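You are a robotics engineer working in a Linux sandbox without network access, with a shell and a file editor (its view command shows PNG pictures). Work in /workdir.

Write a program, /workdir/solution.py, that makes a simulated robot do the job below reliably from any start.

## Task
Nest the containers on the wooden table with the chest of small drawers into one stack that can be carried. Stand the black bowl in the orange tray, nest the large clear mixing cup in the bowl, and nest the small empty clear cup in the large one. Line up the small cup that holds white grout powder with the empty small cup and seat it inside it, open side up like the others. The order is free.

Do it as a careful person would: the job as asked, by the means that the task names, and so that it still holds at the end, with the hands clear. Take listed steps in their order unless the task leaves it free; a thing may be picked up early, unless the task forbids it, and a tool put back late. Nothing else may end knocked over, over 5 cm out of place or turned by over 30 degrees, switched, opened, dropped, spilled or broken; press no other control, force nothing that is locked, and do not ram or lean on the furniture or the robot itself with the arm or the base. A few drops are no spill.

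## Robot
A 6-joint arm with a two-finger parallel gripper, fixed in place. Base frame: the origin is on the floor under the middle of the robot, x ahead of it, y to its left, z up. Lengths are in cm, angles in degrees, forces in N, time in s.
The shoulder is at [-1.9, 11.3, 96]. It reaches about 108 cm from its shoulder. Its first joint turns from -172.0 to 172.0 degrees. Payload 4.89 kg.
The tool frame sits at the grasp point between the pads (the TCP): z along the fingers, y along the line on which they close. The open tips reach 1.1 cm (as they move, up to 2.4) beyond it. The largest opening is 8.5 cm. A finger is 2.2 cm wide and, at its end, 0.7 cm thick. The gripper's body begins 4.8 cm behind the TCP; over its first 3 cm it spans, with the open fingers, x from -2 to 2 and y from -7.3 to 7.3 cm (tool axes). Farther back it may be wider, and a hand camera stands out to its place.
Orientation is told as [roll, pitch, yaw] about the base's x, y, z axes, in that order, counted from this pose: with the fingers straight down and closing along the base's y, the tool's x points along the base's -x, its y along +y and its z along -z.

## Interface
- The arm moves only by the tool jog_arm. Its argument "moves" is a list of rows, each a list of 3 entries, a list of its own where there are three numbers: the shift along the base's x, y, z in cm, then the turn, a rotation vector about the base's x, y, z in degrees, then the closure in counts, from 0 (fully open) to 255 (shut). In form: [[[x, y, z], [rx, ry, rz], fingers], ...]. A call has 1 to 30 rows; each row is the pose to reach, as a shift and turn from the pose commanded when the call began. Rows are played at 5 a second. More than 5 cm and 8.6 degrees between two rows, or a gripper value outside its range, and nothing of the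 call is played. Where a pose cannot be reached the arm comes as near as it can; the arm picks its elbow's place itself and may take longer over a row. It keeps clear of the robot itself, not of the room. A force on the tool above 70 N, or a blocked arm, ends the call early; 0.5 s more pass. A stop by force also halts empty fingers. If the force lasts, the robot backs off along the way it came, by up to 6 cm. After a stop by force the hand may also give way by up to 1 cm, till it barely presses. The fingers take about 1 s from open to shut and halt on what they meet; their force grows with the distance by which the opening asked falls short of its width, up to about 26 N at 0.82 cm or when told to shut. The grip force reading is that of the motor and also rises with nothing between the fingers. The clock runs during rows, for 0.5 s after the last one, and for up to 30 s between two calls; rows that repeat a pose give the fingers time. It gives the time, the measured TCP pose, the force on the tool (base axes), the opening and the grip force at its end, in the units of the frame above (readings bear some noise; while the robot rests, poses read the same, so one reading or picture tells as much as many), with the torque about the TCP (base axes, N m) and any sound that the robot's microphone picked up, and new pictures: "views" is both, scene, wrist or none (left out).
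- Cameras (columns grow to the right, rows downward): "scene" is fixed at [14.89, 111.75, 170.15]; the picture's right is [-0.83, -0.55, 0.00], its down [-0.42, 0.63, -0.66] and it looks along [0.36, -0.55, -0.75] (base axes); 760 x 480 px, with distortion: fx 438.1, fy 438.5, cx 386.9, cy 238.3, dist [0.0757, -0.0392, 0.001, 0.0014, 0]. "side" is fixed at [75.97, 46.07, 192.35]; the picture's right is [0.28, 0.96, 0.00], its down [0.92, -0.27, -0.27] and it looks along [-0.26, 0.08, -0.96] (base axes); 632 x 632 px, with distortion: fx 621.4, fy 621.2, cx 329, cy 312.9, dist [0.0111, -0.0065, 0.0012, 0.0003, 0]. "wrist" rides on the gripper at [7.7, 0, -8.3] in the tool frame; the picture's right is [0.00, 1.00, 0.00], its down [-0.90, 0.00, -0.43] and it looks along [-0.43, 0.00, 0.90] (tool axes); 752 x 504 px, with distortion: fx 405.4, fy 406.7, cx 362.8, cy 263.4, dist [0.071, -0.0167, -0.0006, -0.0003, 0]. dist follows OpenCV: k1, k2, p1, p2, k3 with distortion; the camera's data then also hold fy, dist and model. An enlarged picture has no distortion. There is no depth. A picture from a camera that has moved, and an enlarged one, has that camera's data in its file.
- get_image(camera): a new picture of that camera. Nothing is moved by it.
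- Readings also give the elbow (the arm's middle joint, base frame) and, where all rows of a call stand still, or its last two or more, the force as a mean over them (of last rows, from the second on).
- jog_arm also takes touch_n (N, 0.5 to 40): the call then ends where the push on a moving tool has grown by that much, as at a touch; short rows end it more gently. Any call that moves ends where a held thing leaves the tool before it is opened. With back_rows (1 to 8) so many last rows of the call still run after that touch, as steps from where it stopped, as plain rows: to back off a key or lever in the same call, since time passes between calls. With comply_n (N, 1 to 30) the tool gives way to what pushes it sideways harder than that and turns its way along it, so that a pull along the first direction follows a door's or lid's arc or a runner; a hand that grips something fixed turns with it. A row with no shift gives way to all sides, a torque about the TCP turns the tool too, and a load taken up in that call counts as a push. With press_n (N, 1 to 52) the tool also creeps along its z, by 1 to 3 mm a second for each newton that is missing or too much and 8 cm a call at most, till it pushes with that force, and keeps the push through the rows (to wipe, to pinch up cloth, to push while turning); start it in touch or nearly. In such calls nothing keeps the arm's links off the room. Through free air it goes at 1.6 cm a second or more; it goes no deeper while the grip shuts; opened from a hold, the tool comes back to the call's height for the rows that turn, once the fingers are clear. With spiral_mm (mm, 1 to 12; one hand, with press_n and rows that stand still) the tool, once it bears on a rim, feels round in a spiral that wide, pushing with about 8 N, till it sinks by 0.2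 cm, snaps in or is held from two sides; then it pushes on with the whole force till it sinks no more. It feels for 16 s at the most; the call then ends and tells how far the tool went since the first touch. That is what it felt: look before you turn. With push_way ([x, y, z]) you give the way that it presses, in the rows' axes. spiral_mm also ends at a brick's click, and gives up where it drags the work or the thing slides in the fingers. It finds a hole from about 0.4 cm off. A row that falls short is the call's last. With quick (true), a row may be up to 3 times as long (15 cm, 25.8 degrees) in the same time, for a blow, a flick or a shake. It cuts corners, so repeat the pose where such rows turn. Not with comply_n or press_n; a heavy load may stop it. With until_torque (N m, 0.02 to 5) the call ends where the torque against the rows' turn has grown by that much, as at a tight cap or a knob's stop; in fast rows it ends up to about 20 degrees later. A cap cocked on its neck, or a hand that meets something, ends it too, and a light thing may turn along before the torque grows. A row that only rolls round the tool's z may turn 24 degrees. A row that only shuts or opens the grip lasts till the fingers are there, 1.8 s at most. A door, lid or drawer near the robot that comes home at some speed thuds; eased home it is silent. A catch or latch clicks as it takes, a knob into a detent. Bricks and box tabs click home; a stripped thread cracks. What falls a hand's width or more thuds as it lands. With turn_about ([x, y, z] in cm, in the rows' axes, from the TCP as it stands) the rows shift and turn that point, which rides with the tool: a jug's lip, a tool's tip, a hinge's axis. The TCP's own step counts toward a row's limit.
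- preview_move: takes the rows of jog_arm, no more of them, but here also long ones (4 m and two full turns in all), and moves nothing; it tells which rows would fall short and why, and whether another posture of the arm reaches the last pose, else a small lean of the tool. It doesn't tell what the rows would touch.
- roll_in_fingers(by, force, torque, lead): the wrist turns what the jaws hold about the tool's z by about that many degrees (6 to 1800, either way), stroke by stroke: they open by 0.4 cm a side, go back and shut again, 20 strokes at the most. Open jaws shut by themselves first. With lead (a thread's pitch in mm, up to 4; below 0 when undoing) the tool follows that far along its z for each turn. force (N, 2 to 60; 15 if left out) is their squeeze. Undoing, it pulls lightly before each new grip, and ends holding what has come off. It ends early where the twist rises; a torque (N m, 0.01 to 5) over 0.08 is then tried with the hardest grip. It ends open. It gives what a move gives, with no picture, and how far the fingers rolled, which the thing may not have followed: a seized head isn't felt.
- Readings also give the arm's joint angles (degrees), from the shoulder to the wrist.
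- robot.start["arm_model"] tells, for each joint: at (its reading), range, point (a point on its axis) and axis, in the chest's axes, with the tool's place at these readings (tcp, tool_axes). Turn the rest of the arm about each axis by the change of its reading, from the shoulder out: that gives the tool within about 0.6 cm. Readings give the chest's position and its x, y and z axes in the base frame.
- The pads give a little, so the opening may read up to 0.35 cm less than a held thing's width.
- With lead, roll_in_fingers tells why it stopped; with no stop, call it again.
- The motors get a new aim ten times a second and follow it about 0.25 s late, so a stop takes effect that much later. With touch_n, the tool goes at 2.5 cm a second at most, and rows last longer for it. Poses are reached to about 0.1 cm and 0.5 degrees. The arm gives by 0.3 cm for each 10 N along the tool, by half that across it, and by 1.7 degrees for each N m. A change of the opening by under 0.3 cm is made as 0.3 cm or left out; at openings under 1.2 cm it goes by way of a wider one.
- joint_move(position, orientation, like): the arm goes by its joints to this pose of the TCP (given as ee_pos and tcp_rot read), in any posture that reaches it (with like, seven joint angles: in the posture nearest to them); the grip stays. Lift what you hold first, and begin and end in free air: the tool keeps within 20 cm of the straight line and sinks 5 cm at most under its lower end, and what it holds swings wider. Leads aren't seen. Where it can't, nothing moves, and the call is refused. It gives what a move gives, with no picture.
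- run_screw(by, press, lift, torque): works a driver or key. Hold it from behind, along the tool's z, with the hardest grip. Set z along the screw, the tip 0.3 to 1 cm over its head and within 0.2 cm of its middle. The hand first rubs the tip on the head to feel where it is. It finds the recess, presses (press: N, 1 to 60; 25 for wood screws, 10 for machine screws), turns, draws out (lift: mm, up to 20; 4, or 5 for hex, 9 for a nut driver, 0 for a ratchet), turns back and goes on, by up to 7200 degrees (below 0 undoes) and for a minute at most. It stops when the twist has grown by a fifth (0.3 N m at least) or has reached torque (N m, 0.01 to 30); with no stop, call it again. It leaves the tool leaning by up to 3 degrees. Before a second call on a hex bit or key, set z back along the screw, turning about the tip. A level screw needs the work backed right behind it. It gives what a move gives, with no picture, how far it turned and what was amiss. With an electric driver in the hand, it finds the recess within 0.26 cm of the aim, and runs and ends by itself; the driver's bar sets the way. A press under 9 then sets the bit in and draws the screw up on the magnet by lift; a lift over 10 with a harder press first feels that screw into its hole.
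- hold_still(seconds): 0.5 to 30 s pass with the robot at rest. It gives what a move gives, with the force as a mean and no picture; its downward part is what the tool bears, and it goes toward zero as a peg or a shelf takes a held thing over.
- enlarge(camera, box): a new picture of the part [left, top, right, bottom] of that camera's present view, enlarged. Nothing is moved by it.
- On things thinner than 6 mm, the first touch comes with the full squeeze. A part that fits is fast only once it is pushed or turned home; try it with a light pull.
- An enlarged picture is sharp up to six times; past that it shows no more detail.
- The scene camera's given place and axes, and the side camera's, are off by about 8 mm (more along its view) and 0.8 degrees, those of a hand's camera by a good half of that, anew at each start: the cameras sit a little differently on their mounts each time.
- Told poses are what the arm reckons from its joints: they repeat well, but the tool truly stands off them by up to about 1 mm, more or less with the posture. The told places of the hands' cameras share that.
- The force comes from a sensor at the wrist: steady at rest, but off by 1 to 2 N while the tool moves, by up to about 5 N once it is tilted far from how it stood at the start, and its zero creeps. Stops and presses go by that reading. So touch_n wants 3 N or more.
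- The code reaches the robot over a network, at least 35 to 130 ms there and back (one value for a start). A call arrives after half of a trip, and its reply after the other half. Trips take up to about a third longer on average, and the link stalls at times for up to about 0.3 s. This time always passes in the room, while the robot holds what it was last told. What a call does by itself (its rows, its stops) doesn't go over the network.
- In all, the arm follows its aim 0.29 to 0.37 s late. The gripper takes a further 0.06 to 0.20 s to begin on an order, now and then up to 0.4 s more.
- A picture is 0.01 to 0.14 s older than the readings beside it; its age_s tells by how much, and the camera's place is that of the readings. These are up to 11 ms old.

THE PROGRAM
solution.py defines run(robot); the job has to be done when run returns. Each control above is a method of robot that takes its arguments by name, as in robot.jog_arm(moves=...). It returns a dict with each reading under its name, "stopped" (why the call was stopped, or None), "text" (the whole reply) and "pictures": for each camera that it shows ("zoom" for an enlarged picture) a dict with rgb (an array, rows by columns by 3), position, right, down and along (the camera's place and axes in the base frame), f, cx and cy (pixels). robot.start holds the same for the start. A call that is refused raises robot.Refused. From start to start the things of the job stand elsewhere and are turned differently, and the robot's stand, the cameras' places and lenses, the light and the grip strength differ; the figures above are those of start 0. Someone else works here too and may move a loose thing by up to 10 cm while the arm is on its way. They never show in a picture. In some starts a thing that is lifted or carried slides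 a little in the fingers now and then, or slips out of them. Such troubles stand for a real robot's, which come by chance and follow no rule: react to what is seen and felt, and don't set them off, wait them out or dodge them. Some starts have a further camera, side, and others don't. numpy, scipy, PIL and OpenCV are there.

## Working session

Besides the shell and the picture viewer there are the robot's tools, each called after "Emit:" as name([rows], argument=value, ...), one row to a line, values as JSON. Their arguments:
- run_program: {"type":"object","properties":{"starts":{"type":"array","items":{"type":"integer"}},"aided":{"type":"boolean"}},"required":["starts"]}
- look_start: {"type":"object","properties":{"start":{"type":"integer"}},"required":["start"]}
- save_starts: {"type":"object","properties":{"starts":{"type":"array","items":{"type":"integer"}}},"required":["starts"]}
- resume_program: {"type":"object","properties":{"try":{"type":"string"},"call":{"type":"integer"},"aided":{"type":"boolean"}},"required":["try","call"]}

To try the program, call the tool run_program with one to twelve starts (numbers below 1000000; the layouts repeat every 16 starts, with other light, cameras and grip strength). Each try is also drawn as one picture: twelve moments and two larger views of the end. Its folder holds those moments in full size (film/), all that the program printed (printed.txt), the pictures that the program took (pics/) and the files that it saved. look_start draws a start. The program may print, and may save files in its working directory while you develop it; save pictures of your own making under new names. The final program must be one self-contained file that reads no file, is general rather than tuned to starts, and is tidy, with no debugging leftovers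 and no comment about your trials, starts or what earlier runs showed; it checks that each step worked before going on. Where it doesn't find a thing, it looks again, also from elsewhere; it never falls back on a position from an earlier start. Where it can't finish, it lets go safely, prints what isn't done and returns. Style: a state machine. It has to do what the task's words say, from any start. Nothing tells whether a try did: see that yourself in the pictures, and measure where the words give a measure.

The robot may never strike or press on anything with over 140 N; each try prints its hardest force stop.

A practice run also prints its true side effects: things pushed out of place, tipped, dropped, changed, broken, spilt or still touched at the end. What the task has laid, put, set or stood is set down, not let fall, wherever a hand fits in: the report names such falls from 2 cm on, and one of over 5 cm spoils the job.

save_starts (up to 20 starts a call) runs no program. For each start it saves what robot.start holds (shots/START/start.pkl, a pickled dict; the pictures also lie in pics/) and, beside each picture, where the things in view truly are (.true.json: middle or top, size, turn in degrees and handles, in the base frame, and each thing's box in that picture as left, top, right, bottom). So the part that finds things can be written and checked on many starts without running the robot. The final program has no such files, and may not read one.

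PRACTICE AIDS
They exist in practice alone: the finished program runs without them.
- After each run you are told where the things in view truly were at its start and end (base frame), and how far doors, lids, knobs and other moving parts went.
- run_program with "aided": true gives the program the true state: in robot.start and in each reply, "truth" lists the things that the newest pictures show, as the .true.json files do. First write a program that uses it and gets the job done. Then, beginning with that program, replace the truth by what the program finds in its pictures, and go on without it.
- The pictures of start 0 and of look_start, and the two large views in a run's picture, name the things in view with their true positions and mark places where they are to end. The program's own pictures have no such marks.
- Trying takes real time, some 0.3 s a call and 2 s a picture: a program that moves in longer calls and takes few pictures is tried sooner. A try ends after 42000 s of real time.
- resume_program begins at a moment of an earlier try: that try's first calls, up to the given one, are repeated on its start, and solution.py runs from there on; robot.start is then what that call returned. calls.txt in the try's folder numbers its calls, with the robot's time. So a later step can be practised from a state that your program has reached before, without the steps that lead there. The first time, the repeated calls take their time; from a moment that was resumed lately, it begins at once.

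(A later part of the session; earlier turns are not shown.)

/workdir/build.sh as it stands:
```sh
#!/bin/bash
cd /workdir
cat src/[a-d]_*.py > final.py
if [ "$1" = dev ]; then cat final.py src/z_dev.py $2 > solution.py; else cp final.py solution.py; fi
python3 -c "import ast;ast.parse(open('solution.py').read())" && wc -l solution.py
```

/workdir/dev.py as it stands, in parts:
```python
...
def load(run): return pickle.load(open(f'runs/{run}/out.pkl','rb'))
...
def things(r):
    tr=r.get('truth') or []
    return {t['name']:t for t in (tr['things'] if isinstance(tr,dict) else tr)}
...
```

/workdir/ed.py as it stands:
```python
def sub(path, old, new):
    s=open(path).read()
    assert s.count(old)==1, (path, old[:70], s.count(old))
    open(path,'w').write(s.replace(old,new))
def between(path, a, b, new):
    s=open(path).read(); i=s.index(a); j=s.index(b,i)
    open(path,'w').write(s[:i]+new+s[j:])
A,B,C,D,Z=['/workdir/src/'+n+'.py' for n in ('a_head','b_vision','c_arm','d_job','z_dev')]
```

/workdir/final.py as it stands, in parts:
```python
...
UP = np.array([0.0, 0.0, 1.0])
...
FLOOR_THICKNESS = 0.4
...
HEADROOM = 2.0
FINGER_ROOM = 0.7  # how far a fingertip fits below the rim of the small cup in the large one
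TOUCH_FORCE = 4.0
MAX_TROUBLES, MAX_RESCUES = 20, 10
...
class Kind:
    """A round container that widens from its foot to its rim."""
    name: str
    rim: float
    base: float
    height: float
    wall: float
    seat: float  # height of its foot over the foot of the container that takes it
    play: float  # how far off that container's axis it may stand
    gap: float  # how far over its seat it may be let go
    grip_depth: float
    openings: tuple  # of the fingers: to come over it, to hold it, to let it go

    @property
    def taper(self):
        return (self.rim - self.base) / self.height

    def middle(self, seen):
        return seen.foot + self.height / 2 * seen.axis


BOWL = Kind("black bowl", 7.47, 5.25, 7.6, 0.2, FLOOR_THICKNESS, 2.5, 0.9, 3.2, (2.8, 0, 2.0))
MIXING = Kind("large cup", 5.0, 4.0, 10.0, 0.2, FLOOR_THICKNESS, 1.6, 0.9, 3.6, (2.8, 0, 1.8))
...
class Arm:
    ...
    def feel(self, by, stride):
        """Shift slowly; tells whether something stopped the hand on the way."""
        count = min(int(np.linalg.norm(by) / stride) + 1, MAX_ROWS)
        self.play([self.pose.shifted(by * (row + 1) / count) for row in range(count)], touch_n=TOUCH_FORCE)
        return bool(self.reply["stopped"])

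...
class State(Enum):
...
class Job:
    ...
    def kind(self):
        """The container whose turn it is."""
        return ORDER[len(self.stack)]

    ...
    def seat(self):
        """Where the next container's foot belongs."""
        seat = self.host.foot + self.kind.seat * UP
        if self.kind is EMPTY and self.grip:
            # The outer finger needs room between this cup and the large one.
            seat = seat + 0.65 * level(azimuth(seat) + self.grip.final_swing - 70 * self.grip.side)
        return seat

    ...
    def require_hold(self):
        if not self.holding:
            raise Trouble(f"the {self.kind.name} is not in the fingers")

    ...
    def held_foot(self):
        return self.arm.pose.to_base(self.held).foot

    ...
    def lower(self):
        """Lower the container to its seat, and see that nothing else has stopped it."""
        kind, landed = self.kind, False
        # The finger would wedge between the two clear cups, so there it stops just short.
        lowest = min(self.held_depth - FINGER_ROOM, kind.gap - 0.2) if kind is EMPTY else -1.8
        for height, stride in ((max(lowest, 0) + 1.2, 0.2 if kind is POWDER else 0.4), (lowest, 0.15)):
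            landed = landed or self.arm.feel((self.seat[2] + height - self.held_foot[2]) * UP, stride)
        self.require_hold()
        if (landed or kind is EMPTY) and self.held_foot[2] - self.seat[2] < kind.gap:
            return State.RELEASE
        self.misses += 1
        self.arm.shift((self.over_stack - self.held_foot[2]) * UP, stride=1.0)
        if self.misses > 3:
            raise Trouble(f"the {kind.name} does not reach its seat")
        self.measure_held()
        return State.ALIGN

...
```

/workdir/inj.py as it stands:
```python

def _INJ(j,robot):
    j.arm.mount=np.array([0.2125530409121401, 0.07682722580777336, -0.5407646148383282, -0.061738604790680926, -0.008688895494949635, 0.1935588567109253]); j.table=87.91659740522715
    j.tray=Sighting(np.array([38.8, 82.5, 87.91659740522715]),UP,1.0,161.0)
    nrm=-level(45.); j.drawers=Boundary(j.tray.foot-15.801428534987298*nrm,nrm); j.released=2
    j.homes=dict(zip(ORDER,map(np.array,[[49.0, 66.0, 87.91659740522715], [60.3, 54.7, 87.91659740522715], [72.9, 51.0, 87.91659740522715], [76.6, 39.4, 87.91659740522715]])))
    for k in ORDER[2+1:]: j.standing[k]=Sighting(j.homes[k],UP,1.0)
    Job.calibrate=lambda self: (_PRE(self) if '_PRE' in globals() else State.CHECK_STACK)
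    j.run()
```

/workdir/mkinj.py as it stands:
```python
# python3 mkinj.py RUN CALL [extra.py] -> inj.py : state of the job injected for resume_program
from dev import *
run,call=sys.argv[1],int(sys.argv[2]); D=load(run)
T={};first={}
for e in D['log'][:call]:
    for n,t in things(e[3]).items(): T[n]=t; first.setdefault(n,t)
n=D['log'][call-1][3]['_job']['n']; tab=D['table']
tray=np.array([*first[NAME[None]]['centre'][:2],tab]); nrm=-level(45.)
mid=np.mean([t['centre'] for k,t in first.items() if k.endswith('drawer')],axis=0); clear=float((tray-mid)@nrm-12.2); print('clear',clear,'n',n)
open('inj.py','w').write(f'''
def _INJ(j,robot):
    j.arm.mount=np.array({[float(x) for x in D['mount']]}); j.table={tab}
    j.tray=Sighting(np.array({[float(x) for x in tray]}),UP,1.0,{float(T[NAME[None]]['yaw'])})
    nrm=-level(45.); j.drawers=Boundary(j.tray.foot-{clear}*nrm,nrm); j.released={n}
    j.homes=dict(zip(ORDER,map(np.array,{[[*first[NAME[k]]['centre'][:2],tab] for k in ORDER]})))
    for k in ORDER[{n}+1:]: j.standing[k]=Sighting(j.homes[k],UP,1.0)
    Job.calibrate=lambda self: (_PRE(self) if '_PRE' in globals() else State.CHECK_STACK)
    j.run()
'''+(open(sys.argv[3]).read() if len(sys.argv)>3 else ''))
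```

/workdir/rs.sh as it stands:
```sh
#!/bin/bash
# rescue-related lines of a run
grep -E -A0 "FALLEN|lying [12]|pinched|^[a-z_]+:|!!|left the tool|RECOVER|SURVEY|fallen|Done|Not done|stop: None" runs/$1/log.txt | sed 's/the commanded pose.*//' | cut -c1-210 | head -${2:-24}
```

```bash
cd /workdir && sed -i 's/grep -E -A0/grep -E/' rs.sh; ./rs.sh 019_start11; sed -n 22,75p runs/018_start5/log.txt | sed 's/the commanded pose.*//' | cut -c1-160
```

```text
SURVEY  (call 4, t=162)
    fallen small empty cup sup 0.64 foot [58.89 66.38 90.91] tilt 85.0 | err [-0.04 -0.08 -0.05] true tilt 85 yaw 152
GRASP_FALLEN  (call 14, t=175)
    lying 2 small empty cup sup 0.68 foot [58.88 66.47 90.91] tilt 85.0 | err [-0.05 -0.00 -0.05] true tilt 85 yaw 153
    lying 2 small empty cup sup 0.33 foot [52.32 70.11 90.91] tilt 85.0 | err [0.24 -0.39 -0.05] true tilt 85 yaw 326
    lying 2 small empty cup sup 0.35 foot [58.27 65.34 90.91] tilt 85.0 | err [-0.65 -1.10 -0.05] true tilt 85 yaw 152
    lying 2 small empty cup sup 0.42 foot [59.24 67.06 90.91] tilt 85.0 | err [0.26 0.51 -0.05] true tilt 85 yaw 154
    lying 1 small empty cup sup 0.63 foot [58.93 66.39 90.91] tilt 85.0 | err [0.01 -0.03 -0.05] true tilt 85 yaw 152
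    pinched small empty cup sup 0.68 foot [58.88 66.47 90.91] tilt 85.0 | err [-0.05 0.10 -0.05] true tilt 85 w 6.56 19.7 (8.5, 5.9, 8.5) z [-0.00 0.00 -1.00] x [-0.89 0.46 0.01]
MOVE_FALLEN  (call 26, t=214)
GRASP_FALLEN  (call 33, t=230)
    lying 2 small empty cup sup 0.66 foot [60.89 65.82 90.91] tilt 85.0 | err [-0.04 -0.01 -0.05] true tilt 85 yaw 216
    lying 1 small empty cup sup 0.61 foot [61.06 65.92 90.91] tilt 85.0 | err [0.14 0.07 -0.05] true tilt 85 yaw 216
    pinched small empty cup sup 0.66 foot [60.89 65.82 90.91] tilt 85.0 | err [-0.04 -0.11 -0.15] true tilt 84 w 0.77 24.9 (2.8, 0, 1.1) z [0.52 0.60 -0.61] x [-0.74 -0.04 -0.67]
MOVE_FALLEN  (call 46, t=262)
Done: all containers are nested in one stack.
move_fallen: a move was stopped (stopped in row 22: the held thing left the tool; 
RECOVER  (call 47, t=281)
CHECK_STACK  (call 50, t=287)
    tray sup 0.43 foot [41.62 79.91 88.07] tilt 0.0 | err [-0.48 0.61 0.12] true tilt 0
    black bowl sup 0.85 foot [42.03 79.26 88.41] tilt 0.0 | err [0.03 -0.04 0.01] true tilt 0
    large cup sup 0.80 foot [41.95 79.46 88.83] tilt 0.0 | err [0.05 -0.04 0.03] true tilt 0
LOCATE  (call 54, t=293)
    small empty cup sup 0.66 foot [62.11 62.22 88.07] tilt 0.0 | err [0.01 0.02 0.07] true tilt 0
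GRASP  (call 56, t=296)
    again small empty cup sup 0.48 foot [62.10 62.19 88.07] tilt 0.0 | err [-0.00 -0.01 0.07] true tilt 0 shift 0.04
    again small empty cup sup 0.40 foot [62.08 62.21 88.07] tilt 0.0 | err [-0.02 0.01 0.07] true tilt 0 shift 0.02
    Grip(side=1, tilt=30, swing=3, final_swing=3) width 0.72 force 20.7
CARRY  (call 63, t=307)
    held small empty cup sup 0.51 foot [62.13 62.19 90.96] tilt 1.4 | err [0.03 0.00 -0.04] true tilt 1 in tool [-3.74 2.78 7.59] w 0.72 depth 1.85
    held small empty cup sup 0.48 foot [65.27 69.67 91.12] tilt 0.3 | err [-0.01 -0.03 -0.08] true tilt 1 in tool [-3.77 2.76 7.56] w 0.72 depth 1.88
    held small empty cup sup 0.49 foot [65.49 69.79 100.81] tilt 0.3 | err [0.00 -0.03 -0.09] true tilt 1 in tool [-3.75 2.76 7.57] w 0.72 depth 1.88
ALIGN  (call 69, t=314)
    held small empty cup sup 0.50 foot [42.61 79.46 100.82] tilt 0.3 | err [-0.00 -0.03 0.02] true tilt 1 in tool [-3.75 2.74 7.52] w 0.72 depth 1.90
    host black bowl sup 0.54 foot [42.04 79.24 88.41] tilt 0.0 | err [0.04 -0.06 0.01] true tilt 0
LOWER  (call 73, t=322)
    -> RELEASE foot-seat [-0.07 0.05 1.22] small empty cup sup 0.50 foot [42.53 79.49 90.45] tilt 0.2 | err [0.04 -0.02 -0.05] true tilt 0
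RELEASE  (call 75, t=330)
CHECK_STACK  (call 77, t=334)
    tray sup 0.38 foot [41.63 79.87 88.07] tilt 0.0 | err [-0.47 0.57 0.12] true tilt 0
    black bowl sup 0.84 foot [42.03 79.23 88.40] tilt 0.0 | err [0.03 -0.07 -0.00] true tilt 0
    large cup sup 0.77 foot [41.89 79.64 88.80] tilt 0.0 | err [-0.01 0.04 -0.00] true tilt 0
    small empty cup sup 0.69 foot [42.49 79.90 89.17] tilt 0.0 | err [-0.01 0.00 -0.03] true tilt 0
LOCATE  (call 81, t=339)
    cup of powder sup 0.72 foot [87.16 35.86 88.07] tilt 0.0 | err [0.06 -0.04 0.07] true tilt 0
GRASP  (call 83, t=346)
    again cup of powder sup 0.66 foot [87.16 35.93 88.07] tilt 0.0 | err [0.06 0.03 0.07] true tilt 0 shift 0.07
    again cup of powder sup 0.53 foot [87.17 35.94 88.07] tilt 0.0 | err [0.07 0.04 0.07] true tilt 0 shift 0.02
    Grip(side=0, tilt=30, swing=3, final_swing=3) width 7.27 force 20.1
CARRY  (call 90, t=356)
   call 91 stop: stopped in row 6: the held thing left the tool; 
carry: a move was stopped (stopped in row 6: the held thing left the tool; 
RECOVER  (call 91, t=358)
CHECK_STACK  (call 93, t=362)
    tray sup 0.37 foot [41.60 79.92 88.07] tilt 0.0 | err [-0.50 0.62 0.12] true tilt 0
    black bowl sup 0.84 foot [42.03 79.25 88.41] tilt 0.0 | err [0.03 -0.05 0.01] true tilt 0
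    large cup sup 0.77 foot [41.90 79.65 88.81] tilt 0.0 | err [0.00 0.05 0.01] true tilt 0
    small empty cup sup 0.69 foot [42.49 79.92 89.17] tilt 0.0 | err [-0.01 0.02 -0.03] true tilt 0
LOCATE  (call 97, t=370)
    cup of powder sup 0.73 foot [87.20 35.74 88.07] tilt 0.0 | err [0.00 -0.06 0.07] true tilt 0
GRASP  (call 99, t=377)
    again cup of powder sup 0.64 foot [87.21 35.80 88.07] tilt 0.0 | err [0.01 0.00 0.07] true tilt 0 shift 0.06
    again cup of powder sup 0.56 foot [87.20 35.79 88.07] tilt 0.0 | err [0.00 -0.01 0.07] true tilt 0 shift 0.01
    Grip(side=0, tilt=30, swing=3, final_swing=3) width 7.2 force 20.5
CARRY  (call 106, t=387)
    held cup of powder sup 0.55 foot [87.25 35.92 91.08] tilt 0.9 | err [0.00 0.07 0.08] true tilt 0 in tool [-3.48 -0.06 6.29] w 7.2 depth 2.03
    held cup of powder sup 0.63 foot [65.90 69.97 91.58] tilt 3.7 | err [-0.04 -0.04 -0.02] true tilt 4 in tool [-2.84 0.26 6.10] w 7.15 depth 2.52
    held cup of powder sup 0.49 foot [65.77 69.95 100.47] tilt 1.8 | err [0.04 0.04 0.27] true tilt 2 in tool [-2.70 0.42 6.50] w 7.15 depth 2.23
ALIGN  (call 112, t=398)
    held cup of powder sup 0.60 foot [42.39 79.81 100.66] tilt 1.2 | err [-0.08 -0.02 0.16] true tilt 2 in tool [-2.84 0.38 6.57] w 7.15 depth 2.10
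```

```bash
cd /workdir && grep -h -- "-> " runs/01[6-9]_*/log.txt | grep -v '!!' | cut -c1-170 | sort -k7,8 | head -40; grep -h "host" runs/01[6-9]_*/log.txt | awk '{for(i=1;i<=NF;i++) if($i=="sup") printf "%s ", $(i+1)}'; echo; grep -h "again" runs/01[6-9]_*/log.txt | awk '{for(i=1;i<=NF;i++) if($i=="sup") print $(i+1)}' | sort -n | head -12 | tr '\n' ' '; cat runs/016_start4/printed.txt | tail -5
```

```text
    -> RELEASE foot-seat [-0.06 -0.02 -0.11] black bowl sup 0.53 foot [42.04 79.21 88.36] tilt 0.2 | err [0.05 -0.09 -0.04] true tilt 0
    -> RELEASE foot-seat [-0.06 0.05 -0.12] black bowl sup 0.58 foot [37.65 92.28 88.46] tilt 0.2 | err [0.05 0.09 0.06] true tilt 0
    -> RELEASE foot-seat [0.00 0.05 -0.04] black bowl sup 0.43 foot [33.95 81.77 88.36] tilt 0.3 | err [-0.06 -0.02 -0.04] true tilt 0
    -> RELEASE foot-seat [0.01 0.03 -0.20] black bowl sup 0.52 foot [42.25 83.01 88.24] tilt 0.4 | err [0.06 0.03 -0.16] true tilt 0
    -> RELEASE foot-seat [0.02 -0.10 -0.12] black bowl sup 0.49 foot [32.19 84.65 88.36] tilt 0.4 | err [0.07 -0.04 -0.04] true tilt 0
    -> RELEASE foot-seat [0.05 -0.06 -0.07] black bowl sup 0.54 foot [38.90 82.44 88.25] tilt 0.3 | err [0.08 -0.05 -0.15] true tilt 0
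    -> RELEASE foot-seat [-0.01 0.02 0.30] cup of powder sup 0.63 foot [37.98 92.73 93.89] tilt 0.1 | err [0.07 0.12 0.39] true tilt 1
    -> RELEASE foot-seat [-0.03 -0.01 -0.23] cup of powder sup 0.67 foot [42.94 83.42 93.29] tilt 0.3 | err [0.02 0.02 -0.11] true tilt 1
    -> RELEASE foot-seat [-0.04 0.03 -0.02] cup of powder sup 0.66 foot [34.37 82.13 93.44] tilt 0.1 | err [-0.13 0.02 -0.06] true tilt 1
    -> RELEASE foot-seat [-0.07 0.01 0.07] cup of powder sup 0.60 foot [42.42 79.92 93.54] tilt 0.4 | err [-0.07 -0.01 0.14] true tilt 0
    -> RELEASE foot-seat [0.02 0.01 -0.07] cup of powder sup 0.64 foot [32.56 84.72 93.41] tilt 0.1 | err [-0.04 0.02 0.01] true tilt 1
    -> RELEASE foot-seat [0.03 -0.06 -0.18] cup of powder sup 0.63 foot [39.25 82.60 93.28] tilt 0.1 | err [0.05 -0.01 -0.22] true tilt 1
    -> RELEASE foot-seat [-0.03 0.02 -0.02] large cup sup 0.63 foot [32.03 84.73 88.78] tilt 0.2 | err [0.04 0.01 -0.02] true tilt 0
    -> RELEASE foot-seat [-0.03 0.09 0.03] large cup sup 0.58 foot [41.99 79.32 88.81] tilt 0.2 | err [-0.02 -0.10 -0.09] true tilt 1
    -> RELEASE foot-seat [-0.07 -0.01 0.03] large cup sup 0.59 foot [38.76 82.46 88.67] tilt 0.3 | err [-0.02 -0.02 -0.13] true tilt 0
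    -> RELEASE foot-seat [0.00 0.00 0.15] large cup sup 0.56 foot [42.24 83.04 88.85] tilt 0.2 | err [-0.07 -0.06 -0.05] true tilt 1
    -> RELEASE foot-seat [0.01 -0.02 0.01] large cup sup 0.64 foot [33.86 81.81 88.76] tilt 0.3 | err [-0.16 -0.10 -0.14] true tilt 1
    -> RELEASE foot-seat [0.10 0.06 0.05] large cup sup 0.60 foot [37.71 92.42 88.99] tilt 0.3 | err [0.09 0.11 0.09] true tilt 1
    -> RELEASE foot-seat [-0.00 0.02 1.24] small empty cup sup 0.50 foot [42.99 83.21 90.40] tilt 0.3 | err [-0.02 -0.07 -0.10] true tilt 1
    -> RELEASE foot-seat [-0.03 0.04 1.46] small empty cup sup 0.47 foot [38.28 92.54 90.78] tilt 0.4 | err [0.01 0.04 0.18] true tilt 1
    -> RELEASE foot-seat [-0.07 0.01 1.29] small empty cup sup 0.50 foot [32.60 84.80 90.54] tilt 0.1 | err [-0.09 0.01 0.04] true tilt 0
    -> RELEASE foot-seat [-0.07 0.05 1.22] small empty cup sup 0.50 foot [42.53 79.49 90.45] tilt 0.2 | err [0.04 -0.02 -0.05] true tilt 0
    -> RELEASE foot-seat [0.06 0.05 1.35] small empty cup sup 0.50 foot [39.43 82.62 90.52] tilt 0.2 | err [0.03 -0.00 -0.08] true tilt 1
    -> RELEASE foot-seat [0.09 -0.02 1.37] small empty cup sup 0.52 foot [34.66 81.98 90.56] tilt 0.3 | err [-0.06 -0.03 -0.04] true tilt 1
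0.29 0.46 0.47 0.61 0.34 0.44 0.51 0.57 0.28 0.44 0.35 0.32 0.46 0.50 0.54 0.35 0.49 0.45 0.55 0.62 0.54 0.60 0.51 0.60 
0.01 0.01 0.38 0.39 0.39 0.40 0.40 0.40 0.40 0.40 0.41 0.41 Done: all containers are nested in one stack.
```

```bash
cd /workdir && python3 mkinj.py 009_start11 59 && ./build.sh dev inj.py
```

```text
clear 15.801428534987298 n 1
1353 solution.py
```

Emit:
resume_program(try="009_start11", call=59, aided=true)

```text
start 11: the program ran to its end; ended at 475 s after 179 calls; force stops 0; side effects: none; picture: runs/020_start11/film.png
truly, at the start (base frame, cm): grout bowl middle [49.0, 66.0, 91.8], turned -45.0 degrees; empty hardware tray middle [38.8, 82.5, 89.2], turned 161.0 degrees; mixing cup middle [60.3, 54.7, 93.0], turned -45.0 degrees; empty paint cup middle [72.9, 51.0, 92.0], turned 70.0 degrees; cup of grout powder middle [76.6, 39.4, 92.0], turned -45.0 degrees
truly, at the end (base frame, cm): grout bowl middle [38.8, 82.5, 92.2], turned -34.0 degrees; empty hardware tray middle [38.9, 82.5, 89.2], turned 161.0 degrees; mixing cup middle [39.0, 82.5, 93.8], turned -113.0 degrees; empty paint cup middle [38.9, 82.1, 93.2], turned 93.0 degrees; cup of grout powder middle [38.8, 82.2, 97.5], turned -10.0 degrees
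truly, parts that move: old hardware drawer slides from 0 (shut) to 160 (open) mm: 0 at the start, 0 to 0 on the way, 0 at the end; yellow nuts drawer slides from 0 (shut) to 160 (open) mm: 0 at the start, 0 to 0 on the way, 0 at the end; tees drawer slides from 0 (shut) to 160 (open) mm: 0 at the start, 0 to 0 on the way, 0 at the end; catches drawer slides from 0 (shut) to 160 (open) mm: 0 at the start, 0 to 0 on the way, 0 at the end; elbows drawer slides from 0 (shut) to 160 (open) mm: 0 at the start, 0 to 0 on the way, 0 at the end; nickel hinges drawer slides from 0 (shut) to 160 (open) mm: 0 at the start, 0 to 0 on the way, 0 at the end; braces drawer slides from 0 (shut) to 160 (open) mm: 0 at the start, 0 to 0 on the way, 0 at the end; red nuts drawer slides from 0 (shut) to 160 (open) mm: 0 at the start, 0 to 0 on the way, 0 at the end
Done: all containers are nested in one stack.
```

```bash
cd /workdir && ./rs.sh 020_start11 30; grep -E "Grip|-> " runs/020_start11/log.txt | cut -c1-150; python3 mkinj.py 013_start10 135 && ./build.sh dev inj.py
```

```text
SURVEY  (call 4, t=106)
    fallen large cup sup 0.50 foot [48.35 62.08 91.94] tilt 84.3 | err [-0.01 -0.05 0.04] true tilt 85 yaw 184
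GRASP_FALLEN  (call 14, t=119)
    lying 2 large cup sup 0.61 foot [48.30 62.04 91.94] tilt 84.3 | err [-0.07 -0.07 0.04] true tilt 85 yaw 184
    lying 1 large cup sup 0.53 foot [48.37 62.10 91.94] tilt 84.3 | err [0.00 -0.02 0.04] true tilt 85 yaw 184
    pinched large cup sup 0.61 foot [48.30 62.04 91.94] tilt 84.3 | err [-0.27 0.23 -0.06] true tilt 85 w 0.88 25.4 (2.8, 0, 1.8) z [0.75 0.10 -0.66] x [-0.65 -0.13 -0.75]
MOVE_FALLEN  (call 26, t=168)
   call 49 stop: stopped in row 4: the held thing left the tool; 
align: a move was stopped (stopped in row 4: the held thing left the tool; 
RECOVER  (call 49, t=213)
SURVEY  (call 57, t=226)
    fallen large cup sup 0.63 foot [54.22 69.48 91.94] tilt 84.3 | err [-0.05 -0.01 -0.06] true tilt 84 yaw 164
GRASP_FALLEN  (call 67, t=240)
    lying 2 large cup sup 0.66 foot [54.19 69.50 91.94] tilt 84.3 | err [-0.09 -0.00 -0.06] true tilt 84 yaw 164
    lying 2 large cup sup 0.41 foot [55.03 72.50 91.94] tilt 84.3 | err [0.77 3.05 -0.06] true tilt 84 yaw 163
    lying 2 large cup sup 0.34 foot [55.89 75.31 91.94] tilt 84.3 | err [1.70 6.06 -0.06] true tilt 84 yaw 161
    lying 2 large cup sup 0.43 foot [53.93 68.77 91.94] tilt 84.3 | err [-0.35 -0.74 -0.06] true tilt 84 yaw 164
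    lying 1 large cup sup 0.45 foot [54.26 69.48 91.94] tilt 84.3 | err [0.01 0.04 -0.06] true tilt 84 yaw 163
    pinched large cup sup 0.66 foot [54.19 69.50 91.94] tilt 84.3 | err [-0.69 0.50 -0.06] true tilt 84 w 1.28 24.2 (2.8, 0, 1.8) z [0.60 0.02 -0.80] x [-0.78 0.25 -0.58]
MOVE_FALLEN  (call 79, t=288)
   !! moved mixing cup [59.3, 56.4, 93.0] -> [64.0, 61.2, 93.0] tilt 0 call 90
grasp: the large cup has moved
RECOVER  (call 91, t=316)
   !! moved mixing cup [38.8, 82.6, 94.1] -> [39.1, 82.5, 99.1] tilt 4 call 174
   !! moved empty paint cup [39.4, 82.8, 93.4] -> [39.6, 82.7, 98.4] tilt 4 call 174
   !! moved cup of grout powder [39.6, 82.8, 97.7] -> [39.9, 82.7, 102.7] tilt 3 call 174
   !! moved mixing cup [39.1, 82.5, 99.1] -> [39.0, 82.5, 93.8] tilt 0 call 175
   !! moved empty paint cup [39.6, 82.7, 98.4] -> [38.9, 82.1, 93.2] tilt 0 call 175
   !! moved cup of grout powder [39.9, 82.7, 102.7] -> [38.8, 82.2, 97.5] tilt 1 call 175
Done: all containers are nested in one stack.
    Grip(side=1, tilt=30, swing=3, final_swing=3) width 0.79 force 25.4
   !! moved mixing cup [59.3, 56.4, 93.0] -> [64.0, 61.2, 93.0] tilt 0 call 90
    Grip(side=1, tilt=30, swing=3, final_swing=3) width 0.79 force 25.0
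    -> RELEASE foot-seat [0.07 0.01 0.06] large cup sup 0.58 foot [38.86 82.53 88.76] tilt 0.2 | err [-0.03 -0.06 -0.14] true tilt 1
    Grip(side=1, tilt=30, swing=3, final_swing=3) width 0.73 force 24.5
    -> RELEASE foot-seat [0.01 0.00 1.28] small empty cup sup 0.49 foot [39.57 82.71 90.44] tilt 0.1 | err [0.07 -0.09 -0.16] true tilt 1
    Grip(side=0, tilt=30, swing=3, final_swing=3) width 7.15 force 19.1
    -> RELEASE foot-seat [0.06 -0.01 -0.03] cup of powder sup 0.63 foot [39.43 83.03 93.44] tilt 0.3 | err [0.02 0.03 -0.06] true tilt 0
   !! moved mixing cup [38.8, 82.6, 94.1] -> [39.1, 82.5, 99.1] tilt 4 call 174
   !! moved empty paint cup [39.4, 82.8, 93.4] -> [39.6, 82.7, 98.4] tilt 4 call 174
   !! moved cup of grout powder [39.6, 82.8, 97.7] -> [39.9, 82.7, 102.7] tilt 3 call 174
   !! moved mixing cup [39.1, 82.5, 99.1] -> [39.0, 82.5, 93.8] tilt 0 call 175
   !! moved empty paint cup [39.6, 82.7, 98.4] -> [38.9, 82.1, 93.2] tilt 0 call 175
   !! moved cup of grout powder [39.9, 82.7, 102.7] -> [38.8, 82.2, 97.5] tilt 1 call 175
clear 14.67005768508881 n 2
1353 solution.py
```

```bash
cd /workdir && tail -32 runs/020_start11/log.txt | sed 's/the commanded pose.*got//' | cut -c1-170; cat > t14.py <<'E'
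from dev import *
D=load(sys.argv[1])
for c in range(int(sys.argv[2]),int(sys.argv[3])+1):
    e=D['log'][c-1]; r=e[3]
    if 'ee_pos' in r: print(c,e[0],e[1],r['ee_pos'],r['tcp_rot'],'w',r['grip_width'],r['gripper_force'],'F',r['contact_force'],{n[:5]:(t['centre'],t['tilt']) for n,t in things(r).items() if 'cup' in n})
E
python3 t14.py 020_start11 170 175; grep -h "held cup of powder" runs/01[5-9]_*/log.txt runs/020*/log.txt | awk '{printf "%s ", $NF}'
```

```text
    small empty cup sup 0.67 foot [39.37 83.03 89.17] tilt 0.0 | err [0.07 -0.07 -0.03] true tilt 0
LOCATE  (call 151, t=419)
    cup of powder sup 0.75 foot [76.55 39.35 87.96] tilt 0.0 | err [-0.05 -0.05 -0.04] true tilt 0
GRASP  (call 153, t=425)
    again cup of powder sup 0.69 foot [76.55 39.39 87.96] tilt 0.0 | err [-0.05 -0.01 -0.04] true tilt 0 shift 0.04
    again cup of powder sup 0.59 foot [76.57 39.42 87.96] tilt 0.0 | err [-0.03 0.02 -0.04] true tilt 0 shift 0.03
    Grip(side=0, tilt=30, swing=3, final_swing=3) width 7.15 force 19.1
CARRY  (call 160, t=435)
    held cup of powder sup 0.57 foot [76.81 39.62 91.34] tilt 2.6 | err [-0.05 0.04 -0.07] true tilt 3 in tool [-3.10 0.07 6.07] w 7.15 depth 2.42
    held cup of powder sup 0.62 foot [59.75 68.41 91.21] tilt 1.6 | err [-0.05 -0.03 -0.19] true tilt 2 in tool [-2.99 0.29 5.85] w 7.15 depth 2.67
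    held cup of powder sup 0.58 foot [59.78 68.56 100.54] tilt 2.2 | err [0.02 -0.05 -0.06] true tilt 3 in tool [-2.90 0.49 6.11] w 7.15 depth 2.48
ALIGN  (call 166, t=445)
    held cup of powder sup 0.63 foot [39.38 83.14 100.81] tilt 0.4 | err [-0.04 0.01 0.01] true tilt 1 in tool [-2.80 0.50 6.09] w 7.15 depth 2.54
    host black bowl sup 0.61 foot [38.80 82.50 88.31] tilt 0.0 | err [-0.00 0.00 -0.09] true tilt 0
LOWER  (call 170, t=452)
   call 172 stop: stopped in row 11: the force on the tool changed by as much as was asked;   [0.20 -0.60 -0.10]
    -> RELEASE foot-seat [0.06 -0.01 -0.03] cup of powder sup 0.63 foot [39.43 83.03 93.44] tilt 0.3 | err [0.02 0.03 -0.06] true tilt 0
RELEASE  (call 172, t=462)
   !! moved mixing cup [38.8, 82.6, 94.1] -> [39.1, 82.5, 99.1] tilt 4 call 174
   !! moved empty paint cup [39.4, 82.8, 93.4] -> [39.6, 82.7, 98.4] tilt 4 call 174
   !! moved cup of grout powder [39.6, 82.8, 97.7] -> [39.9, 82.7, 102.7] tilt 3 call 174
CHECK_STACK  (call 174, t=466)
   !! moved mixing cup [39.1, 82.5, 99.1] -> [39.0, 82.5, 93.8] tilt 0 call 175
   !! moved empty paint cup [39.6, 82.7, 98.4] -> [38.9, 82.1, 93.2] tilt 0 call 175
   !! moved cup of grout powder [39.9, 82.7, 102.7] -> [38.8, 82.2, 97.5] tilt 1 call 175
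    tray sup 0.50 foot [38.98 82.16 87.96] tilt 0.0 | err [0.08 -0.34 0.01] true tilt 0
    black bowl sup 0.82 foot [38.81 82.50 88.32] tilt 0.0 | err [0.01 -0.00 -0.08] true tilt 0
    large cup sup 0.73 foot [39.01 82.45 88.75] tilt 0.0 | err [0.01 -0.05 -0.05] true tilt 0
    small empty cup sup 0.67 foot [38.82 82.11 89.20] tilt 0.0 | err [-0.08 0.01 -0.00] true tilt 0
    cup of powder sup 0.67 foot [38.82 82.10 93.50] tilt 0.0 | err [0.02 -0.10 -0.00] true tilt 1
RETREAT  (call 178, t=471)
Done: all containers are nested in one stack.
170 align jog_arm [39.34, 82.92, 107.44] [-3.9, 25.6, -110.8] w 7.15 18.3 F [0.9, -1.0, -2.4] {'mixin': ([38.8, 82.8, 93.8], 0), 'empty': ([39.3, 83.1, 93.2], 0), 'cup o': ([39.4, 83.0, 104.7], 0)}
171 lower jog_arm [39.31, 82.93, 101.32] [-3.9, 25.6, -110.8] w 7.15 18.2 F [1.0, -0.1, -1.7] {'mixin': ([38.8, 82.8, 93.8], 0), 'empty': ([39.3, 83.1, 93.2], 0), 'cup o': ([39.4, 83.0, 98.6], 0)}
172 lower jog_arm [39.3, 82.95, 100.16] [-3.8, 25.6, -110.7] w 7.15 18.2 F [0.2, -0.6, -0.1] {'mixin': ([38.8, 82.8, 93.8], 1), 'empty': ([39.4, 83.0, 93.3], 1), 'cup o': ([39.4, 83.0, 97.5], 0)}
173 release jog_arm [39.31, 82.96, 100.13] [-4.3, 25.5, -110.9] w 8.47 0.1 F [0.6, -1.1, -2.8] {'mixin': ([38.8, 82.6, 94.1], 4), 'empty': ([39.4, 82.8, 93.4], 4), 'cup o': ([39.6, 82.8, 97.7], 3)}
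174 release jog_arm [39.56, 82.81, 105.12] [-4.3, 25.5, -110.9] w 8.47 0.2 F [0.2, -0.7, -2.6] {'mixin': ([39.1, 82.5, 99.1], 4), 'empty': ([39.6, 82.7, 98.4], 4), 'cup o': ([39.9, 82.7, 102.7], 3)}
175 check_stack jog_arm [34.6, 69.08, 109.52] [0.2, 58.9, -109.1] w 8.51 0.1 F [0.5, -0.5, -1.6] {'mixin': ([39.0, 82.5, 93.8], 0), 'empty': ([38.9, 82.1, 93.2], 0), 'cup o': ([38.8, 82.2, 97.5], 1)}
7.18 7.18 7.18 7.18 7.18 7.28 7.28 7.24 7.24 7.24 7.24 7.24 7.15 7.15 7.15 7.15 7.15 7.27 7.15 7.15 7.15 7.15 1.95 2.34 2.33 2.27 1.89 1.89 1.76 1.84 1.80 1.77 1.75 1.81 1.54 1.51 1.51 1.48 2.03 2.52 2.23 2.10 2.03 2.01 1.92 2.05 2.42 2.67 2.48 2.54 
```

```bash
cd /workdir && cat > e4.py <<'E'
from ed import *
sub(A,"FINGER_ROOM = 0.7  # how far a fingertip fits below the rim of the small cup in the large one\n","")
sub(A,'''    grip_depth: float
''','''    grip_depth: float
    finger_room: float  # how far under its rim the fingertips fit once it is seated
''')
between(A,'BOWL = Kind(','ORDER = ','''BOWL = Kind("black bowl", 7.47, 5.25, 7.6, 0.2, FLOOR_THICKNESS, 2.5, 0.9, 3.2, 6.0, (2.8, 0, 2.0))
MIXING = Kind("large cup", 5.0, 4.0, 10.0, 0.2, FLOOR_THICKNESS, 1.6, 0.9, 3.6, 6.0, (2.8, 0, 1.8))
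EMPTY = Kind("small empty cup", 3.7, 3.0, 8.0, 0.2, FLOOR_THICKNESS, 1.3, 1.7, 2.0, 0.7, (2.8, 0, 1.1))
POWDER = Kind("cup of powder", 3.7, 3.0, 8.0, 0.2, 4.3, 0.7, 1.2, 2.0, 1.8, (8.5, 6.5, 8.5))
''')
between(D,"        # The finger would wedge","        self.misses += 1",'''        # Where the fingers would wedge in the large cup, it stops just short of the seat.
        lowest = np.clip(self.held_depth - kind.finger_room, -1.8, kind.gap - 0.2)
        for height, stride in ((max(lowest, 0) + 1.2, 0.2 if kind is POWDER else 0.4), (lowest, 0.15)):
            landed = landed or self.arm.feel((self.seat[2] + height - self.held_foot[2]) * UP, stride)
        self.require_hold()
        if (landed or lowest > -1) and self.held_foot[2] - self.seat[2] < kind.gap:
            return State.RELEASE
''')
E
python3 e4.py && ./build.sh dev inj.py
```

```text
1353 solution.py
```

Emit:
resume_program(try="013_start10", call=135, aided=true)

```text
start 10: the program ran to its end; ended at 409 s after 88 calls; force stops 0; side effects: none; picture: runs/021_start10/film.png
truly, at the start (base frame, cm): grout bowl middle [52.4, 64.4, 91.8], turned 93.0 degrees; empty hardware tray middle [34.0, 81.8, 89.2], turned -114.0 degrees; mixing cup middle [60.3, 47.6, 93.0], turned -45.0 degrees; empty paint cup middle [70.8, 41.7, 92.0], turned -23.0 degrees; cup of grout powder middle [76.5, 32.4, 92.0], turned -45.0 degrees
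truly, at the end (base frame, cm): grout bowl middle [34.0, 81.8, 92.2], turned 111.0 degrees; empty hardware tray middle [34.1, 81.8, 89.2], turned -114.0 degrees; mixing cup middle [33.8, 81.6, 93.8], turned -16.0 degrees; empty paint cup middle [33.4, 82.1, 93.2], turned 10.0 degrees; cup of grout powder middle [33.4, 82.1, 97.6], turned -2.0 degrees
truly, parts that move: old hardware drawer slides from 0 (shut) to 160 (open) mm: 0 at the start, 0 to 0 on the way, 0 at the end; yellow nuts drawer slides from 0 (shut) to 160 (open) mm: 0 at the start, 0 to 0 on the way, 0 at the end; elbows drawer slides from 0 (shut) to 160 (open) mm: 0 at the start, 0 to 0 on the way, 0 at the end; tees drawer slides from 0 (shut) to 160 (open) mm: 0 at the start, 0 to 0 on the way, 0 at the end; red nuts drawer slides from 0 (shut) to 160 (open) mm: 0 at the start, 0 to 0 on the way, 0 at the end; nickel hinges drawer slides from 0 (shut) to 160 (open) mm: 0 at the start, 0 to 0 on the way, 0 at the end; braces drawer slides from 0 (shut) to 160 (open) mm: 0 at the start, 0 to 0 on the way, 0 at the end; catches drawer slides from 0 (shut) to 160 (open) mm: 0 at the start, 0 to 0 on the way, 0 at the end
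Done: all containers are nested in one stack.
```

```bash
cd /workdir && ./rs.sh 021_start10 30; tail -24 runs/021_start10/log.txt | sed 's/the commanded pose.*got//' | cut -c1-170; python3 t14.py 021_start10 80 87
```

```text
SURVEY  (call 4, t=228)
    fallen small empty cup sup 0.61 foot [45.96 66.12 90.98] tilt 85.0 | err [-0.12 0.07 0.03] true tilt 85 yaw 157
GRASP_FALLEN  (call 14, t=240)
    lying 2 small empty cup sup 0.34 foot [47.28 74.90 90.98] tilt 85.0 | err [1.09 8.54 0.03] true tilt 85 yaw 162
    lying 2 small empty cup sup 0.66 foot [45.91 66.15 90.98] tilt 85.0 | err [-0.17 0.08 0.03] true tilt 85 yaw 157
    lying 1 small empty cup sup 0.45 foot [46.03 66.10 90.98] tilt 85.0 | err [-0.05 0.03 0.03] true tilt 85 yaw 157
    pinched small empty cup sup 0.66 foot [45.91 66.15 90.98] tilt 85.0 | err [-0.17 0.28 0.03] true tilt 85 w 1.04 31.8 (2.8, 0, 1.1) z [0.60 -0.07 -0.80] x [-0.74 0.34 -0.58]
MOVE_FALLEN  (call 26, t=282)
Done: all containers are nested in one stack.
    cup of powder sup 0.67 foot [76.48 32.39 88.00] tilt 0.0 | err [-0.02 -0.01 -0.00] true tilt 0
GRASP  (call 62, t=359)
    again cup of powder sup 0.58 foot [76.50 32.45 88.00] tilt 0.0 | err [0.00 0.05 -0.00] true tilt 0 shift 0.06
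    again cup of powder sup 0.55 foot [76.48 32.44 88.00] tilt 0.0 | err [-0.02 0.04 -0.00] true tilt 0 shift 0.02
    Grip(side=0, tilt=30, swing=3, final_swing=3) width 7.28 force 32.0
CARRY  (call 69, t=369)
    held cup of powder sup 0.53 foot [76.44 32.46 90.82] tilt 0.6 | err [-0.03 0.02 -0.18] true tilt 0 in tool [-3.64 -0.03 6.42] w 7.28 depth 1.83
    held cup of powder sup 0.65 foot [53.69 67.35 90.38] tilt 3.5 | err [-0.16 -0.02 -0.13] true tilt 4 in tool [-4.04 0.38 6.87] w 7.15 depth 1.26
    held cup of powder sup 0.50 foot [53.19 67.76 100.83] tilt 0.8 | err [-0.17 -0.09 -0.17] true tilt 1 in tool [-4.08 0.32 6.89] w 7.15 depth 1.23
ALIGN  (call 75, t=380)
    held cup of powder sup 0.63 foot [33.51 82.12 100.84] tilt 0.9 | err [-0.15 -0.07 -0.16] true tilt 1 in tool [-4.00 0.40 6.86] w 7.15 depth 1.29
    host black bowl sup 0.62 foot [33.84 81.74 88.34] tilt 0.0 | err [-0.16 -0.06 -0.06] true tilt 0
LOWER  (call 79, t=387)
   call 81 stop: stopped in row 12: the force on the tool changed by as much as was asked;   [1.10 1.70 1.00]
    -> RELEASE foot-seat [-0.04 -0.01 0.02] cup of powder sup 0.63 foot [33.30 82.08 93.50] tilt 0.3 | err [-0.08 -0.03 -0.10] true tilt 0
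RELEASE  (call 81, t=396)
CHECK_STACK  (call 83, t=400)
    tray sup 0.43 foot [33.86 82.21 88.00] tilt 0.0 | err [-0.24 0.41 0.05] true tilt 0
    black bowl sup 0.82 foot [33.91 81.75 88.37] tilt 0.0 | err [-0.09 -0.05 -0.03] true tilt 0
    large cup sup 0.68 foot [33.71 81.63 88.87] tilt 0.0 | err [-0.09 0.03 0.07] true tilt 0
    small empty cup sup 0.69 foot [33.33 82.12 89.35] tilt 0.0 | err [-0.07 0.02 0.15] true tilt 0
    cup of powder sup 0.69 foot [33.33 82.11 93.66] tilt 0.0 | err [-0.07 0.01 0.06] true tilt 0
RETREAT  (call 87, t=405)
Done: all containers are nested in one stack.
80 lower jog_arm [33.38, 82.33, 102.66] [-3.4, 28.2, -106.8] w 7.15 29.8 F [1.3, 1.7, -0.1] {'mixin': ([33.8, 81.6, 93.8], 0), 'empty': ([33.4, 82.1, 93.2], 0), 'cup o': ([33.4, 82.1, 98.8], 1)}
81 lower jog_arm [33.39, 82.35, 101.44] [-3.4, 28.2, -106.8] w 7.15 29.4 F [1.1, 1.7, 1.0] {'mixin': ([33.8, 81.6, 93.8], 0), 'empty': ([33.4, 82.1, 93.2], 0), 'cup o': ([33.4, 82.1, 97.6], 0)}
82 release jog_arm [33.38, 82.35, 101.45] [-3.4, 28.2, -106.8] w 8.53 0.0 F [1.0, 1.7, 1.0] {'mixin': ([33.8, 81.6, 93.8], 0), 'empty': ([33.4, 82.1, 93.2], 0), 'cup o': ([33.4, 82.1, 97.6], 0)}
83 release jog_arm [33.67, 82.3, 106.41] [-3.4, 28.2, -106.8] w 8.53 0.0 F [1.1, 1.7, -0.3] {'mixin': ([33.8, 81.6, 93.8], 0), 'empty': ([33.4, 82.1, 93.2], 0), 'cup o': ([33.4, 82.1, 97.6], 0)}
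84 check_stack jog_arm [29.66, 68.49, 109.48] [0.3, 59.0, -105.5] w 8.53 0.0 F [1.2, 3.8, 0.8] {'mixin': ([33.8, 81.6, 93.8], 0), 'empty': ([33.4, 82.1, 93.2], 0), 'cup o': ([33.4, 82.1, 97.6], 0)}
86 check_stack jog_arm [31.78, 75.7, 109.67] [0.0, 31.8, -105.6] w 8.53 0.0 F [1.3, 1.3, 0.4] {'mixin': ([33.8, 81.6, 93.8], 0), 'empty': ([33.4, 82.1, 93.2], 0), 'cup o': ([33.4, 82.1, 97.6], 0)}
```

```bash
cd /workdir && ./build.sh dev
```

```text
1344 solution.py
```

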